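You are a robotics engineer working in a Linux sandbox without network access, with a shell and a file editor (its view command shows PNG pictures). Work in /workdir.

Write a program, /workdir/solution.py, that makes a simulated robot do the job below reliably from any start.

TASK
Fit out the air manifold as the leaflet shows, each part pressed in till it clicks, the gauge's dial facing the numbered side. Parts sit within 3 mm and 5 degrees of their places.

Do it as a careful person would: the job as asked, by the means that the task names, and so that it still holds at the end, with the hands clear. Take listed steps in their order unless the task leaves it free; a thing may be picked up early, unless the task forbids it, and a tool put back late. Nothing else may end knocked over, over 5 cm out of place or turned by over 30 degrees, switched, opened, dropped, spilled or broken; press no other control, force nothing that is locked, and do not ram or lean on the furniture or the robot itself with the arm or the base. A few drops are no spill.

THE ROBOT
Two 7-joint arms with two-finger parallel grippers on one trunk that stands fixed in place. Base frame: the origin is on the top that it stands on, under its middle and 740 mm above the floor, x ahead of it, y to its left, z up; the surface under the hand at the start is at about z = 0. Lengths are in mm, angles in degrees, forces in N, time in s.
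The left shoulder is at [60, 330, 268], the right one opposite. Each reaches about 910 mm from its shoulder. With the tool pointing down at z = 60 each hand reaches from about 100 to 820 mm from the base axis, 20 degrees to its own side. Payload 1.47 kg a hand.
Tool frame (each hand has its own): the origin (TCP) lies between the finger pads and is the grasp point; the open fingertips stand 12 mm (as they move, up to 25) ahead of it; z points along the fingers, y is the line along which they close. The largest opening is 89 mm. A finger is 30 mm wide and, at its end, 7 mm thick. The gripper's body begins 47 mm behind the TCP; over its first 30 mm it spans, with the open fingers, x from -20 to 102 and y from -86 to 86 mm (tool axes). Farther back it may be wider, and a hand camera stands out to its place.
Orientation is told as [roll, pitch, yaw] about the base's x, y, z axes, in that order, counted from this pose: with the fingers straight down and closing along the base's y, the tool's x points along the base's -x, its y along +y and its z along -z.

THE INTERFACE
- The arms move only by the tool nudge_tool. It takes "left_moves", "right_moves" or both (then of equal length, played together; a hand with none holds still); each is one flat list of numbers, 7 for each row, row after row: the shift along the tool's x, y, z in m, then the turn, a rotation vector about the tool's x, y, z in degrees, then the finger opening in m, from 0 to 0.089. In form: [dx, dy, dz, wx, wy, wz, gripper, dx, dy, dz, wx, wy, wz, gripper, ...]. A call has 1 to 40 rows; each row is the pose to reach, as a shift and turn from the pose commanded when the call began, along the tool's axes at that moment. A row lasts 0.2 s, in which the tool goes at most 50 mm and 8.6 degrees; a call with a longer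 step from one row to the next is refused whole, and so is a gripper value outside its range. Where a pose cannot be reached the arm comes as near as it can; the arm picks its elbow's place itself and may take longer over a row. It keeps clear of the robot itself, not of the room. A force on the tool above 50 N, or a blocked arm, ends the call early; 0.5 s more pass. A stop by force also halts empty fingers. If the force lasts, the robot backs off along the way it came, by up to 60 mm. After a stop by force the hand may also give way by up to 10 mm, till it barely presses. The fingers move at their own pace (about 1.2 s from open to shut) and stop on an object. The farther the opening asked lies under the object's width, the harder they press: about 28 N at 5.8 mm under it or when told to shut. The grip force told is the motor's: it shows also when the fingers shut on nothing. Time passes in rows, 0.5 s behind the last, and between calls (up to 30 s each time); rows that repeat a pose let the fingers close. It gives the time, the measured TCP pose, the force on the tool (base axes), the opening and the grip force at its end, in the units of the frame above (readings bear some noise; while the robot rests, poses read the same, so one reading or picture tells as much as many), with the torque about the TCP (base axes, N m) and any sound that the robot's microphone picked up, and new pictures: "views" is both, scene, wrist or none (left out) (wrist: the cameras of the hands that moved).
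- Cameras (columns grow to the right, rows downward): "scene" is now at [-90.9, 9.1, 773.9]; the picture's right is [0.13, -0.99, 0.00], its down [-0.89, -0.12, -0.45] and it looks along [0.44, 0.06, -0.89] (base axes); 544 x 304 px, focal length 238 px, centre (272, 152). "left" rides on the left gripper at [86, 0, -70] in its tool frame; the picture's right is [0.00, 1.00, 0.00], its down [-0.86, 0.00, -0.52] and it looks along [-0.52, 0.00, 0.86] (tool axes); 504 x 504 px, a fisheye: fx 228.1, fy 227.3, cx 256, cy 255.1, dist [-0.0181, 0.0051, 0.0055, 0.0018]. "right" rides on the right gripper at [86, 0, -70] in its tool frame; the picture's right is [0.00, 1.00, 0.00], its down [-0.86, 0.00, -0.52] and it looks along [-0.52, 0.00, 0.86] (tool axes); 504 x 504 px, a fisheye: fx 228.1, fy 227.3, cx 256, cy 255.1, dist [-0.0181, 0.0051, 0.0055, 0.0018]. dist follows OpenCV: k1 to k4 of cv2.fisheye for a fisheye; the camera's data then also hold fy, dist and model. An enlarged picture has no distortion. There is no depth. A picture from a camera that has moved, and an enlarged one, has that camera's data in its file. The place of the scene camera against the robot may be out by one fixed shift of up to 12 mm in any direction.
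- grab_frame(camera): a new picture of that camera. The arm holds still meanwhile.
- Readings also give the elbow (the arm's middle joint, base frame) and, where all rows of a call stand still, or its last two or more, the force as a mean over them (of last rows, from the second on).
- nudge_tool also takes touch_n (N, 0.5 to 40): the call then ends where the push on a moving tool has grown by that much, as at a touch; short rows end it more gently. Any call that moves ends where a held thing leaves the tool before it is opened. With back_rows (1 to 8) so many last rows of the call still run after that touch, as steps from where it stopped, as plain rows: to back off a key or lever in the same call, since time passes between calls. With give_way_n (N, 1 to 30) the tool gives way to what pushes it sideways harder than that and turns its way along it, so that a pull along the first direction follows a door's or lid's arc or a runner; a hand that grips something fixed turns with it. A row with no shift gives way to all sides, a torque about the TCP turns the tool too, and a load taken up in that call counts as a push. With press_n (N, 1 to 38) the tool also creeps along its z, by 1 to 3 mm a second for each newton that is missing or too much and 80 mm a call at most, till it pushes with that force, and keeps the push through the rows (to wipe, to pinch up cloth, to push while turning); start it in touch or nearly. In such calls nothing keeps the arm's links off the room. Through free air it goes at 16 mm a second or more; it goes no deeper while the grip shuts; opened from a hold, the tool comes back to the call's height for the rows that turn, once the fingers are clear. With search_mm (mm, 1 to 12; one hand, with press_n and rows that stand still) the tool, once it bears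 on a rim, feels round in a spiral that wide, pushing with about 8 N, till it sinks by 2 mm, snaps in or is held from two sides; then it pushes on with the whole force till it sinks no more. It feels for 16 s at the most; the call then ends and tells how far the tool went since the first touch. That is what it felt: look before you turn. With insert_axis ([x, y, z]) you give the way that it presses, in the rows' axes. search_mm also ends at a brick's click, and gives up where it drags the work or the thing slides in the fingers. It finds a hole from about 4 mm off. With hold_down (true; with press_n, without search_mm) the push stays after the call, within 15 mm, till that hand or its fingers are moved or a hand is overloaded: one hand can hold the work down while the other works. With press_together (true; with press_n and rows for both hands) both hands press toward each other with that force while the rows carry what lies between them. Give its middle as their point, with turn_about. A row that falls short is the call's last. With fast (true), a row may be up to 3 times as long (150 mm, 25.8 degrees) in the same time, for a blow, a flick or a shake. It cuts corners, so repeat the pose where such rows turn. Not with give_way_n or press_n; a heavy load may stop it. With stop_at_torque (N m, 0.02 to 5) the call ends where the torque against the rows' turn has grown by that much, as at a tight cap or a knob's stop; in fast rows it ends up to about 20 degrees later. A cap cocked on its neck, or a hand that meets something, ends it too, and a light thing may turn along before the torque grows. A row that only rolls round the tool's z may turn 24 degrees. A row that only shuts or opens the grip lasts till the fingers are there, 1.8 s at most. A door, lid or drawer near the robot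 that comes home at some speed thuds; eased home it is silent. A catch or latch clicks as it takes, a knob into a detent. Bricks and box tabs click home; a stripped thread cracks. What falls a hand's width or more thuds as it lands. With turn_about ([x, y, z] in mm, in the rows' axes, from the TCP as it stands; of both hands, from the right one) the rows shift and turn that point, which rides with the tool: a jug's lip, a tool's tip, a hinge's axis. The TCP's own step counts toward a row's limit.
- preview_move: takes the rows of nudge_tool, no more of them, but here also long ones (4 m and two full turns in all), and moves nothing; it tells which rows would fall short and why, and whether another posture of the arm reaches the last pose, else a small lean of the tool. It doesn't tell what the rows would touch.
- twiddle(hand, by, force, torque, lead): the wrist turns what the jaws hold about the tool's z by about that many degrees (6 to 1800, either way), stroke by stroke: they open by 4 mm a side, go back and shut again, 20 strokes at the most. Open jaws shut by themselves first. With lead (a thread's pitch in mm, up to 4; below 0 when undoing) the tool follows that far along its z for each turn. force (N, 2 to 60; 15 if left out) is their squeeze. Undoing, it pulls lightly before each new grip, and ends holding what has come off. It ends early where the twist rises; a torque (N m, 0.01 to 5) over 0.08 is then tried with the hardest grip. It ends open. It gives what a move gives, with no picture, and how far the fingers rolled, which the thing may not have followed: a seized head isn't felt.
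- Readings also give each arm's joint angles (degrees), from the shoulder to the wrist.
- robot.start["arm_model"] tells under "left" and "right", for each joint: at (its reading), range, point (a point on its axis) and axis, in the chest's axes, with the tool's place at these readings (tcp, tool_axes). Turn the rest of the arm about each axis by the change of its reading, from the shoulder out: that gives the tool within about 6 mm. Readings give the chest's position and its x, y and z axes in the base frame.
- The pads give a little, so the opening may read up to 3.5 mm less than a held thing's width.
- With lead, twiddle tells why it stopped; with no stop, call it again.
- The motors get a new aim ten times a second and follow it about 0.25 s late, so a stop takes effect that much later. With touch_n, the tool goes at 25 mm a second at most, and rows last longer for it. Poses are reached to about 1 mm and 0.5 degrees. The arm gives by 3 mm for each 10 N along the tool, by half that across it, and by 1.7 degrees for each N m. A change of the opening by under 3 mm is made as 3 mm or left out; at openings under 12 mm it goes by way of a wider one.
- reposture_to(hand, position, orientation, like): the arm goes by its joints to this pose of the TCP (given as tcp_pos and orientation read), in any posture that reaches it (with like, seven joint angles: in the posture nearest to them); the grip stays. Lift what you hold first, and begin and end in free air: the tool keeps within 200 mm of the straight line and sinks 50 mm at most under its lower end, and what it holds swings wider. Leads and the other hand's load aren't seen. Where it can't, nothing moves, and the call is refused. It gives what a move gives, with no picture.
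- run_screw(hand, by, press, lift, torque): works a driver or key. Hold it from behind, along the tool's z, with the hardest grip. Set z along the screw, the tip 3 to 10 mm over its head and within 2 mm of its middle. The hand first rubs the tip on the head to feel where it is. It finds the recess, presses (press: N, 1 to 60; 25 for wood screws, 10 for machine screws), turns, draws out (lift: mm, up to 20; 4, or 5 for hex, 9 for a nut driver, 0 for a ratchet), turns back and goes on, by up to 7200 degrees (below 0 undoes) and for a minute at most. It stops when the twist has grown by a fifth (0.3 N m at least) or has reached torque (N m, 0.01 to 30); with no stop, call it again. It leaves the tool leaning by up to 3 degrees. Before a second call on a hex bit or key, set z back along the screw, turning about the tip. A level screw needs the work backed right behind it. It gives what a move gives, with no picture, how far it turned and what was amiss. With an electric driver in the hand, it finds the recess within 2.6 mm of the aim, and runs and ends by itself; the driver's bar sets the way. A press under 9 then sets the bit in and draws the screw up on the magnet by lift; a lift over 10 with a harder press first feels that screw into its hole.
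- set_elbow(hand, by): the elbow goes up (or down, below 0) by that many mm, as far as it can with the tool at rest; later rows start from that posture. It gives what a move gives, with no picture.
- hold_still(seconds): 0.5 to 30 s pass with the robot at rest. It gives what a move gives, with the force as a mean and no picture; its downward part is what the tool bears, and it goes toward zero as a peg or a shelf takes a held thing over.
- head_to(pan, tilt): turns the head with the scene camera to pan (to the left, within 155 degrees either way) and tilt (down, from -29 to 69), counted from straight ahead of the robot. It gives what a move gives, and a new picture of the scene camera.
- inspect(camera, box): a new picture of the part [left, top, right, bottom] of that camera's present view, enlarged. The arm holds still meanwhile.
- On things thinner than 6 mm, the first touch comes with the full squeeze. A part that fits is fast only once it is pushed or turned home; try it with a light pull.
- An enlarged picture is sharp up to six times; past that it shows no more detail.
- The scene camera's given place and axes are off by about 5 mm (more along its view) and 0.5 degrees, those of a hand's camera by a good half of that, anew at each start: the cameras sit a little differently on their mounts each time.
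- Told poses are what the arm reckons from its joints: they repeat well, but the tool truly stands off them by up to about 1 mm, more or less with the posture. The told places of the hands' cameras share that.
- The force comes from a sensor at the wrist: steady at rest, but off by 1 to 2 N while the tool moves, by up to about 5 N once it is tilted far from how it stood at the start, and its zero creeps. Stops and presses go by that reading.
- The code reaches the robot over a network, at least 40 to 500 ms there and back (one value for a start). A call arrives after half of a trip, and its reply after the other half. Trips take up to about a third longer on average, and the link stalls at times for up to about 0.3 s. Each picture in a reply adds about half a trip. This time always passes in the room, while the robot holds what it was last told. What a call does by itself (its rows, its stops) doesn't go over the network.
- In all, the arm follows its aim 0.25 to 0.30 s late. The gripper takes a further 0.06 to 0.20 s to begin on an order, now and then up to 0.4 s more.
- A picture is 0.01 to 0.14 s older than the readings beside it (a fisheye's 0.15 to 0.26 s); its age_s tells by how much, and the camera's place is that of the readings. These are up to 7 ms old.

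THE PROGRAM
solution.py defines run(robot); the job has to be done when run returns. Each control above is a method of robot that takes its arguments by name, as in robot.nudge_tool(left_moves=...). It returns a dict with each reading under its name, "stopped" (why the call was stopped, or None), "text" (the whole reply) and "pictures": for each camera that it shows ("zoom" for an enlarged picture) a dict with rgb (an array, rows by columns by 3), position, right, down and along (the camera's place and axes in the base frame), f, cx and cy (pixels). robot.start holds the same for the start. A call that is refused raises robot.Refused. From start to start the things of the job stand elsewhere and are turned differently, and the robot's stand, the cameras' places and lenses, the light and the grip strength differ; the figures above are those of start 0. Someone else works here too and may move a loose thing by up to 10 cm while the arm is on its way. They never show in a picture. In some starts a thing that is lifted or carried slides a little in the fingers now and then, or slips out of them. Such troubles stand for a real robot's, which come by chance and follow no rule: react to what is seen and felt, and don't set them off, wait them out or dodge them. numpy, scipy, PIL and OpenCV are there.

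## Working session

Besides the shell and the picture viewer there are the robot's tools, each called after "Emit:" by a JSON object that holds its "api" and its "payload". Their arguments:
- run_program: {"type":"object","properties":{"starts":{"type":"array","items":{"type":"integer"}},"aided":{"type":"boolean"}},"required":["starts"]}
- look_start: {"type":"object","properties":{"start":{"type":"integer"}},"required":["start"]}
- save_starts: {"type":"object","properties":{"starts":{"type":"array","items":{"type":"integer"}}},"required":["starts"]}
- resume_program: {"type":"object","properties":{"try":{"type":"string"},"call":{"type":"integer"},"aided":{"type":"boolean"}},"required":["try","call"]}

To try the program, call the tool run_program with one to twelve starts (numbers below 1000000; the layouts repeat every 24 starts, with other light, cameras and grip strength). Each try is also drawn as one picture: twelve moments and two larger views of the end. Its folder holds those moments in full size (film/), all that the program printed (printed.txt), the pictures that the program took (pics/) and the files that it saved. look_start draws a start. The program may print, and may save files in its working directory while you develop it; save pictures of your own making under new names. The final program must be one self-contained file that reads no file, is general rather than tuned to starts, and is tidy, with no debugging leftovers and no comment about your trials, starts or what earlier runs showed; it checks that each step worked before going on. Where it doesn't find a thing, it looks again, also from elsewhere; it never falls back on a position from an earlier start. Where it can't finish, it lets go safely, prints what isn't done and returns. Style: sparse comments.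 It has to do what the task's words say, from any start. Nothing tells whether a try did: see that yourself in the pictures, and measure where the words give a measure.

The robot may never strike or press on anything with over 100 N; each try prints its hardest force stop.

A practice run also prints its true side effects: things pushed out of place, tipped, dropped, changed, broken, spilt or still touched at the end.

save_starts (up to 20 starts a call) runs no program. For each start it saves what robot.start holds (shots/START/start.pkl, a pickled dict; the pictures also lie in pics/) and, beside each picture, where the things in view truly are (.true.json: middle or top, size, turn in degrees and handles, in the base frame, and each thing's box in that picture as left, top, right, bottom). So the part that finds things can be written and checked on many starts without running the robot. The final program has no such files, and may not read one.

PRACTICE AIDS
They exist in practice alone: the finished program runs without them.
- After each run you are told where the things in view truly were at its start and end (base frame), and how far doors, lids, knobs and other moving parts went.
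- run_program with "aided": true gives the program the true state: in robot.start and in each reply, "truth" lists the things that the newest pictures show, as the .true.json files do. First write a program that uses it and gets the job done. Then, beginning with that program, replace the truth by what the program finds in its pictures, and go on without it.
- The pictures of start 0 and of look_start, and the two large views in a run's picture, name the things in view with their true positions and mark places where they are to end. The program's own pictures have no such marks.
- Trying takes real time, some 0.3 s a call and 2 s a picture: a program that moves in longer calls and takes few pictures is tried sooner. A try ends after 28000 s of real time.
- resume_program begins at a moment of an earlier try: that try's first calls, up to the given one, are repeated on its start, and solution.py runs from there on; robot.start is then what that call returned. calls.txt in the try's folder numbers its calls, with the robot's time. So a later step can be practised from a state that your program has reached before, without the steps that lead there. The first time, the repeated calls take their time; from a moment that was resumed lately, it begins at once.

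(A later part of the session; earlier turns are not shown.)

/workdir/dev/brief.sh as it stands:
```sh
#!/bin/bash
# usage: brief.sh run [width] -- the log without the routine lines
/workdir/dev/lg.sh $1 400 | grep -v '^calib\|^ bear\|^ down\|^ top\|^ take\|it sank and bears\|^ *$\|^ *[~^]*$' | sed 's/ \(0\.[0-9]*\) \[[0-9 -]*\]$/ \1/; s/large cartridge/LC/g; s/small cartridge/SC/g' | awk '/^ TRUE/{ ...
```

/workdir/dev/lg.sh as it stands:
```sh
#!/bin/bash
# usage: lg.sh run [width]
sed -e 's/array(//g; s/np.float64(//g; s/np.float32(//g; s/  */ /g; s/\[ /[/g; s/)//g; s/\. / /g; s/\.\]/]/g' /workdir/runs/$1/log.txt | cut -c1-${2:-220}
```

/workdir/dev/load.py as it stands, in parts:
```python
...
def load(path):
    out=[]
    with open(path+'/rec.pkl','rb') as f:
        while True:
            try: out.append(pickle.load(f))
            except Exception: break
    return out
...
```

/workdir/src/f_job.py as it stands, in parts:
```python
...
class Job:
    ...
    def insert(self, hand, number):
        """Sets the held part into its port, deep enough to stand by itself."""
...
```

```bash
cd /workdir; grep -h "^==\|^prepared\|^end\|TROUBLE\|excused\|SOUND\|STOP\|HOME\|^put\|^grasp\|SHORT" runs/026_start0/log.txt | cut -c1-130 | sed 's/large cartridge/LC/; s/small cartridge/SC/' | awk '/^==/{printf "\n"}{printf "%s; ",$0}'; echo; echo; dev/brief.sh 026_start8 130 | sed -n '/^== SC 5/,$p' | head -60
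```

```text
   excused: <run_path>.Refusal: reposture_to was refused: it found no way there; nothing moved; prepared 151 188.0 83; 
== LC 1 151 188.0 83; grasp right head 0.0 38.1 -3.7; HOME LC 1 True 0.7 [-1.4 -2.7]; 
== LC 2 195 246.1 114; grasp left move 22.0 38.1 19.6; put LC [165.7 -43.4  36.4] -0.5; grasp left head 0.0 38.1 -3.6; HOME LC 2 True 0.5 [-4.4  2.7]; 
== SC 3 288 350.2 169; grasp right move 22.8 33.6 19.4; TROUBLE the fingers met something beside the SC; grasp right head 0.0 33.6 -3.7; HOME SC 3 True 0.6 [-3.1 -3.7]; 
== LC 4 356 438.3 216; grasp right head 1.0 38.1 -1.9; STOP 238 nudge_tool stopped in row 6 (right hand): it sank and bears again, or is held from two sides; the commanded pose is now t; HOME LC 4 True 0.6 [-2.3 -3. ]; 
== SC 5 429 502.8 247; grasp right head 14.9 33.6 18.7; TROUBLE the block is not where it was; HOME SC 5 True 0.6 [-2.9 -3.5]; 
== blue collet 1 532 588.9 291; grasp left head 3.2 33.5 0.0; STOP 319 nudge_tool stopped in row 6 (left hand): it sank and bears again, or is held from two sides; the commanded pose is now th; HOME blue collet 1 True 0.5 [-4.  3.]; 
== blue collet 2 613 658.9 328; grasp left head 11.3 33.5 9.4; STOP 350 nudge_tool stopped in row 6 (left hand): it sank and bears again, or is held from two sides; the commanded pose is now th; HOME blue collet 2 True 0.5 [-3.7  3.3]; 
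== orange collet 3 681 716.4 359; grasp left head 3.3 29.14 1.9; STOP 381 nudge_tool stopped in row 6 (left hand): it sank and bears again, or is held from two sides; the commanded pose is now th; STOP 392 nudge_tool stopped in row 6 (left hand): it sank and bears again, or is held from two sides; the commanded pose is now th; STOP 403 nudge_tool stopped in row 6 (left hand): it sank and bears again, or is held from two sides; the commanded pose is now th; TROUBLE the orange collet does not go into port 3; put orange collet [160.9 -23.8  29.8] 0.6; grasp left head 3.8 29.14 0.1; STOP 434 nudge_tool stopped in row 6 (left hand): it sank and bears again, or is held from two sides; the commanded pose is now th; HOME orange collet 3 True 0.5 [-3.4  3.5]; 
== blue collet 4 889 877.8 443; grasp left head 5.8 33.5 2.3; HOME blue collet 4 True 0.5 [-3.7  4.1]; 
== orange collet 5 955 932.3 473; grasp right head 5.5 29.14 6.6; HOME orange collet 5 True 0.5 [-3.3 -3.1]; 
== hose tail 1 1032 1001.2 509; grasp right move 18.8 17.8 15.3; put hose tail [159.   20.1  27.2] -0.5; grasp right stem 8.3 24.0 4.7; STOP 568 nudge_tool stopped in row 6 (left hand): it sank and bears again, or is held from two sides; the commanded pose is now th; SOUND 568 heard: pop; HOME hose tail 1 True 2.1 [ 0.5 -0.1]; TROUBLE the hose tail has not clicked into port 1; HOME hose tail 1 True 1.8 [ 0.2 -0.2]; TROUBLE the hose tail has not clicked into port 1; HOME hose tail 1 True 2.0 [ 0.3 -0.4]; TROUBLE the hose tail has not clicked into port 1; HOME hose tail 1 True 1.7 [-0.5 -0.2]; 
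== stopper 2 1217 1158.5 590; grasp left stem 4.8 19.0 1.7; HOME stopper 2 True 0.6 [-1.4 -2.1]; 
== hose tail 4 1338 1251.5 640; grasp right stem 3.8 24.0 0.4; HOME hose tail 4 True 0.5 [-5.1  4.2]; 
== silencer 5 1474 1347.4 689; grasp right stem 9.9 15.0 11.3; TROUBLE the fingers met something beside the silencer; grasp right stem 6.8 15.0 10.6; TROUBLE the fingers met something beside the silencer; grasp left stem 10.4 15.0 10.0; STOP 767 nudge_tool stopped in row 6 (right hand): it sank and bears again, or is held from two sides; the commanded pose is now t; TROUBLE the silencer has slid too far in the fingers; put silencer [162.9  20.8  58.2] -3.8; grasp right move 23.4 20.0 20.3; TROUBLE the fingers met something beside the silencer; grasp right move 21.8 59.0 20.4; TROUBLE the fingers met something beside the silencer; grasp right move 17.5 20.0 15.4; put silencer [168.9 -25.   27.6] -1.3; grasp right stem 0.0 20.0 -3.4; HOME silencer 5 True 0.6 [-2.5  2.5]; 
== gauge 3 1927 1732.7 883; grasp left stem 3.8 20.0 0.3; HOME gauge 3 True 0.6 [1.1 1. ];    excused: <run_path>.Trouble: the arm did not get where it was sent;    excused: <run_path>.Refusal: reposture_to was refused: it found no way there; nothing moved; end 2090 1849.9 942; 

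== SC 5 351 417.2 217
examine SC [('small', [155.2, 124 , 9 ], 0.77, 0.73, 0] TRUE[-0.2 0 3 ] 0
grasp right head 3.8 33.6 0.4
second [155.2 124 11.4] [-0.1 -0 2.4] 0.74 0.1 TRUE[-0.2 0 0.6] 0
STOP 228 nudge_tool stopped in row 5 (right hand: the held thing left the tool; the commanded pose is now the measured one
TROUBLE the SC slipped out of the right hand
posture off 229 [-14.3 -0.3 14.4 -0 -0.7 0.1 0.7] [64.1 3.3 -24.4 115.1 -5.4 75.5 -41.2]
posture off 230 [-29.4 0.2 29 0.2 0.4 -0.2 -0.4] [57.3 -1.2 -56.2 102.7 -9.4 106.5 -26.5]
survey [('small', 93.0, 79.0, 0.6, ('small', 218.0, 480.0, 0.41, ('small', 353.0, -314.0, 0.39]
REFUSED 236 reposture_to it found no way there; nothing moved
examine SC [('small', [92.6, 81.5, 12.1], 0.65, 0.32, 3] TRUE[-1.6 -1.5 -0.1] 180
examine SC [('small', [92.2, 79.2, 10 ], 0.78, 0.78, 179] TRUE[-1.2 0.8 2 ] 180
posture off 244 [27.1 -0.3 -27.1 -0.1 0.8 0 -0.5] [40.5 1.1 45.5 140 -1.1 39.3 71.8]
grasp right stem 14.8 30.3 13.5
second [92.1 79.2 10 ] [0.1 -0.2 -0 ] 0.71 179.3 TRUE[-1.1 0.8 2 ] 180
TROUBLE the fingers met something beside the SC
examine SC [('small', [92.2, 81.6, 11.1], 0.68, 0.29, 3] TRUE[-1.2 -1.6 0.9] 180
examine SC [('small', [91.8, 79.4, 10.3], 0.77, 0.8, 179] TRUE[-0.8 0.6 1.7] 180
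grasp right move 21.8 30.3 18.8
second [92 79.1 10 ] [0 -0.1 -0.3] 0.7 179.4 TRUE[-1 0.9 2 ] 180
in hand SC [0.8 -0.4 -0.9] [-0.1 -0.1 -0.2] 0.71 TRUE[0.2 0.7 -0.1] 180
put SC [156.7 -0.3 34.3] -0.5
examine SC [('small', [151.5, 5.4, 11.9], 0.68, 0.28, 2] 
examine SC [('small', [150.5, 3.6, 10.8], 0.78, 0.78, 178] 
grasp right stem 3.5 30.3 0.4
second [150.6 3.4 10.6] [0.1 0.1 -0.2] 0.73 179.6 
in hand SC [0.4 0.4 -0.3] [-0 -0.1 -0 ] 0.69 TRUE[-0.7 0.1 0.3] 180
in hand SC [0.9 0.3 -1.1] [0.1 -0.2 -0 ] 0.67 TRUE[-0.2 0.6 0.2] 90
meet [364 66 148.7] [0 1 -0] [0 -1 -0] (4.029427219800923, np.int64(325
taker [0.9 -0.1 0.3] 0.59 TRUE[-0.8 1.2 -0.3] 90
 in -0.312802225570841 [0 -0.3 -0 ] [-0.2 1.1 2.1]
port 5 [0 0 0] 0.0 0.0
TROUBLE the block is not where it was
REFUSED 305 reposture_to it found no way there; nothing moved
block again [316.1 78.3 -0.1] -91.01890034672934 0.76
port 5 [0 0 0] 0.0 0.0
TROUBLE the block is not where it was
block again [316 78.3 -0 ] -91.03446276419992 0.77
port 5 [0 0 0] 0.0 0.0
TROUBLE the block is not where it was
block again [315.9 77.9 0 ] -91.01644146711924 0.76
port 5 [0 0 0] 0.0 0.0
TROUBLE the block is not where it was
block again [316.1 78.2 -0.2] -91.01632331103558 0.77
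port 5 [0 0 0] 0.0 0.0
TROUBLE the block is not where it was
block again [316.1 78.1 -0.1] -90.9924492598828 0.76
port 5 [0 0 0] 0.0 0.0
TROUBLE the block is not where it was
block again [316.2 78.1 0.1] -91.0315902487018 0.76
posture off 362 [-10.1 0.1 10.2 0.1 0.4 -0.1 -0.4] [109.6 -1.2 -57.1 136.7 -1.6 44.1 -37.4]
port 5 [0 0 0] 0.0 0.0
TROUBLE the block is not where it was
block again [315.9 77.9 -0.2] -91.02580646289508 0.76
port 5 [0 0 0] 0.0 0.0
TROUBLE the block is not where it was
block again [316.3 78 0.1] -91.0213726024764 0.76
port 5 [0 0 0] 0.0 0.0
TROUBLE the block is not where it was
block again [316.1 78.1 0.2] -91.02874386782312 0.77
```

View /workdir/runs/026_start0/film.png

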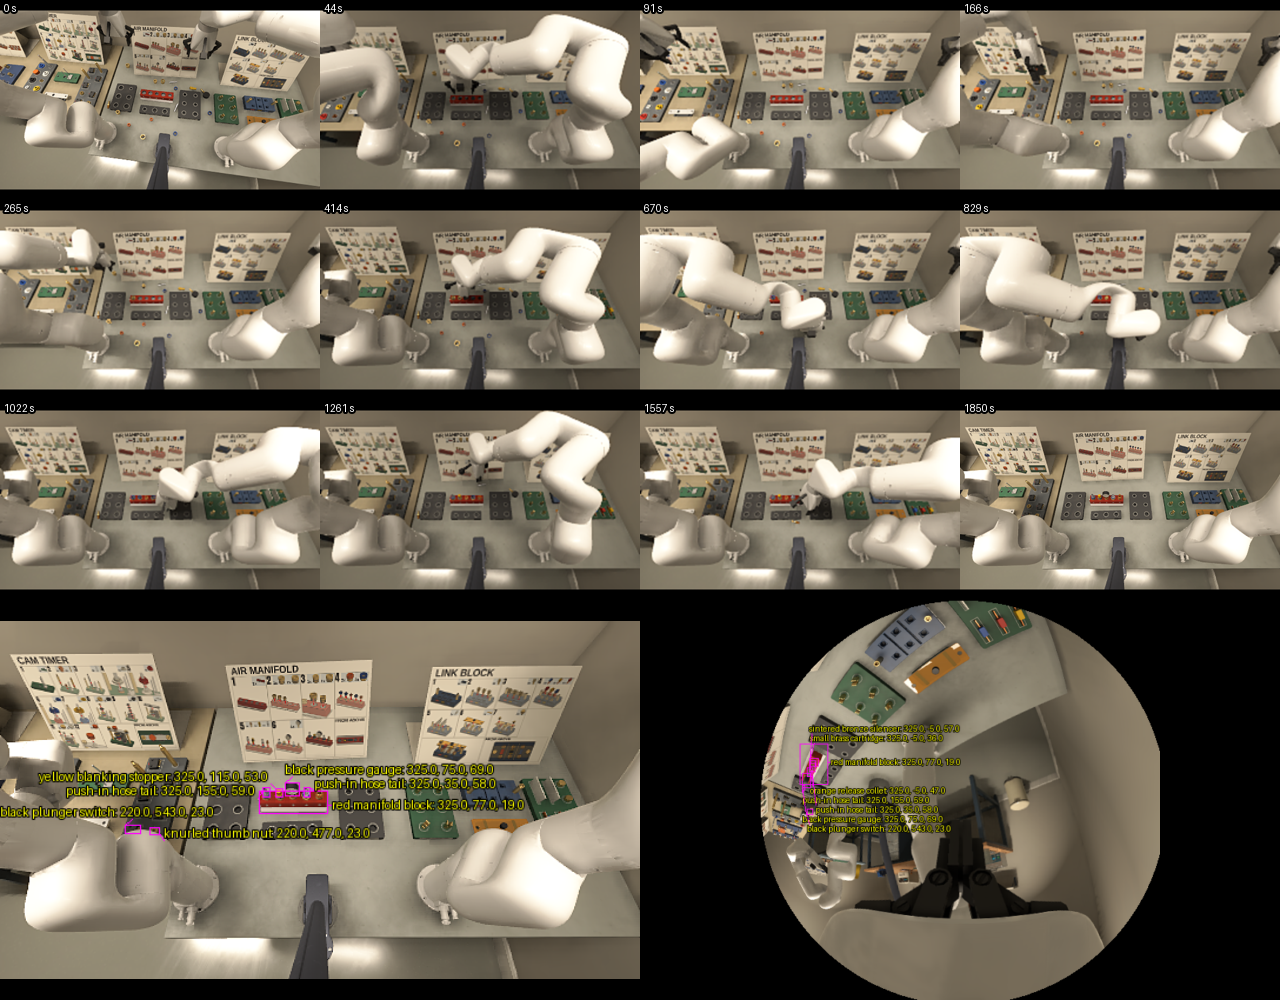

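```bash
cd /workdir; dev/brief.sh 026_start0 135 > /tmp/b0; sed -n '/^== orange collet 3/,/^put/p' /tmp/b0 | grep -v STOP; sed -n '/^== silencer/,/^== gauge/p' /tmp/b0 | grep -v "STOP\|posture off\|^survey" | head -42; python3 - <<'E'
import sys; sys.path.insert(0,'/workdir/dev')
from lib import *
rec=load('runs/026_start0')
for i,c in enumerate(rec):
    if isinstance(c[2],dict):
        s=[l for l in c[2]['text'].split('\n') if l.startswith('heard')]
        if s and 540<i<600: print(i,s,{k:v for k,v in c[1].items() if 'moves' not in k})
P={}
for i,c in enumerate(rec):
    if isinstance(c[2],dict):
        for t in c[2].get('truth') or []:
            if 'plunger' in t['name'] or 'thumb' in t['name']: P.setdefault((t['name'],*t['centre'],t['yaw']),[]).append(i)
print({k:(v[0],v[-1]) for k,v in P.items()})
E
```

```text
== orange collet 3 681 716.4 359
examine orange collet [('orang', [167.8, 86.9, 7.8], 0.86, 0.77, 0] TRUE[-0.8 -0.9 1.2] 0
grasp left head 3.3 29.14 1.9
second [167.4 86.6 7.4] [-0.4 -0.3 -0.4] 0.58 1.1 TRUE[-0.4 -0.6 1.6] 0
port 3 [0.3 0.1 0.4] 0.03 0.68
in hand orange collet [2 0.5 -4.6] [-0 -0.1 -0 ] 0.78 TRUE[-0.3 -1.4 -0.5] 0
 rim 0.5
in hand orange collet [-0.7 0 0.6] [-0.1 -0.6 0 ] 0.78
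 insert 5.0 of 6.5 [0.1 0.4 5 ]
 sought [0.2 -0.4 4.9]
port 3 [0 -0.3 0.6] -0.0 0.67
in hand orange collet [0.1 -0.1 -0.4] [0 0.2 0 ] 0.8 TRUE[-0.2 -1.6 -0.6] 0
 rim 0.6
in hand orange collet [-0.3 -0 0.3] [0.1 -0.1 0 ] 0.79
 insert 4.9 of 6.5 [-0.3 0.4 4.9]
 sought [-0.3 -0.3 4.6]
port 3 [-0 0.4 0.6] -0.01 0.68
in hand orange collet [0.4 0 -0.2] [-0.1 0.1 -0 ] 0.79 TRUE[-0.2 -1.2 -0.2] 0
 rim 0.4
in hand orange collet [-0.1 0 0.1] [-0 0 0] 0.79
 insert 4.9 of 6.5 [-0.1 0.1 4.9]
 sought [-0.3 -0.3 4.8]
TROUBLE the orange collet does not go into port 3
in hand orange collet [0 0 -0.4] [-0.1 -0 0 ] 0.79 TRUE[-0 -1.7 0.3] 0
put orange collet [160.9 -23.8 29.8] 0.6
== silencer 5 1474 1347.4 689
examine silencer [('silen', [229.6, 360.6, 6.9], 0.65, 0.59, 90] TRUE[0.4 -0.6 1.1] 90
examine silencer [('silen', [229.6, 360.6, 6.9], 0.65, 0.59, 90] TRUE[0.4 -0.6 1.1] 90
examine silencer [('silen', [229.2, 360.5, 3.8], 0.59, 0.62, 88] TRUE[0.8 -0.5 4.2] 90
grasp right stem 9.9 15.0 11.3
second [230.2 361.2 5.7] [1 0.7 2 ] 0.69 90.1 TRUE[-0.2 -1.2 2.3] 90
TROUBLE the fingers met something beside the silencer
examine silencer [('silen', [231 , 360.5, 6.9], 0.69, 0.71, 91] TRUE[-1 -0.5 1.1] 90
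grasp right stem 6.8 15.0 10.6
second [231 360.6 7.7] [-0 0 0.8] 0.63 90.6 TRUE[-1 -0.6 0.3] 90
TROUBLE the fingers met something beside the silencer
examine silencer [('silen', [230.2, 361.4, 7.2], 0.75, 0.65, 90] TRUE[-0.2 -1.4 0.8] 90
grasp left stem 10.4 15.0 10.0
second [230.2 361.4 6.9] [-0 -0.1 -0.3] 0.51 89.6 TRUE[-0.2 -1.4 1.1] 90
in hand silencer [-4.4 -0.3 3.2] [0 -2 -0.1] 0.62 TRUE[4.7 0.5 3.3] 90
in hand silencer [-1.4 0.4 0.9] [0 -0 0.9] 0.54 TRUE[0.5 6.1 1.3] 70
meet [362.1 40.4 160 ] [-0.1 -0.6 -0.8] [0 0.9 -0.4] (1.115643776802989, np.int64(246
taker [2.6 -1.7 1.4] 0.42 TRUE[-2.4 4.3 -0.1] 70
 in -0.5358482147033079 [-0.1 0.7 0.2] [-0.3 0.2 -0.6]
port 5 [0.9 0.4 0.2] -0.01 0.71
in hand silencer [1.3 0.1 -0.6] [0.1 -0.1 0 ] 0.49 TRUE[-0.9 -4 -5.3] 6
 rim 5.5
in hand silencer [0.5 0 5.5] [0.2 -0.1 0 ] 0.5
 insert 0.2 of 20.5 [-0 0.1 0.2]
 sought [3.5 1.6 8.9]
port 5 [0 -0.3 0.1] -0.02 0.73
in hand silencer [-13.9 1.2 2.3] [0.2 -28.5 0.1] 0.65 TRUE[-2 9.8 2.5] 4
TROUBLE the silencer has slid too far in the fingers
in hand silencer [-0.3 -0.1 0.4] [0.1 -0.2 0.1] 0.66 TRUE[-1.9 10.1 2.9] 4
put silencer [162.9 20.8 58.2] -3.8
examine silencer [('silen', [184.9, 19.7, 6.9], 0.63, 0.63, 90] TRUE[-0.9 0.3 1.1] 90
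examine silencer [('silen', [184.9, 19.7, 6.9], 0.63, 0.63, 90] TRUE[-0.9 0.3 1.1] 90
examine silencer [('silen', [184.9, 19.7, 6.9], 0.58, 0.65, 92] TRUE[-0.9 0.3 1.1] 90
grasp right move 23.4 20.0 20.3
second [184.9 19.2 5.9] [-0 -0.5 -0.9] 0.61 88.9 TRUE[-0.9 0.8 2.1] 90
TROUBLE the fingers met something beside the silencer
examine silencer [('silen', [185.7, 19.8, 7.1], 0.61, 0.55, 91] TRUE[-1.7 0.2 0.9] 90
examine silencer [('silen', [185.7, 19.8, 7.1], 0.61, 0.55, 91] TRUE[-1.7 0.2 0.9] 90
examine silencer [('silen', [185.3, 18.9, 10.2], 0.58, 0.57, 82] TRUE[-1.3 1.1 -2.2] 90
grasp right move 21.8 59.0 20.4
second [185.3 20.1 7.4] [0.1 1.3 -2.9] 0.64 90.1 TRUE[-1.3 -0.1 0.6] 90
TROUBLE the fingers met something beside the silencer
568 ['heard: pop'] {'insert_axis': [-0.06801529066524817, 0.0017412866720625808, 0.9976827592759372], 'press_n': 9, 'search_mm': 3.5}
569 ['heard: snap'] {}
{}
```

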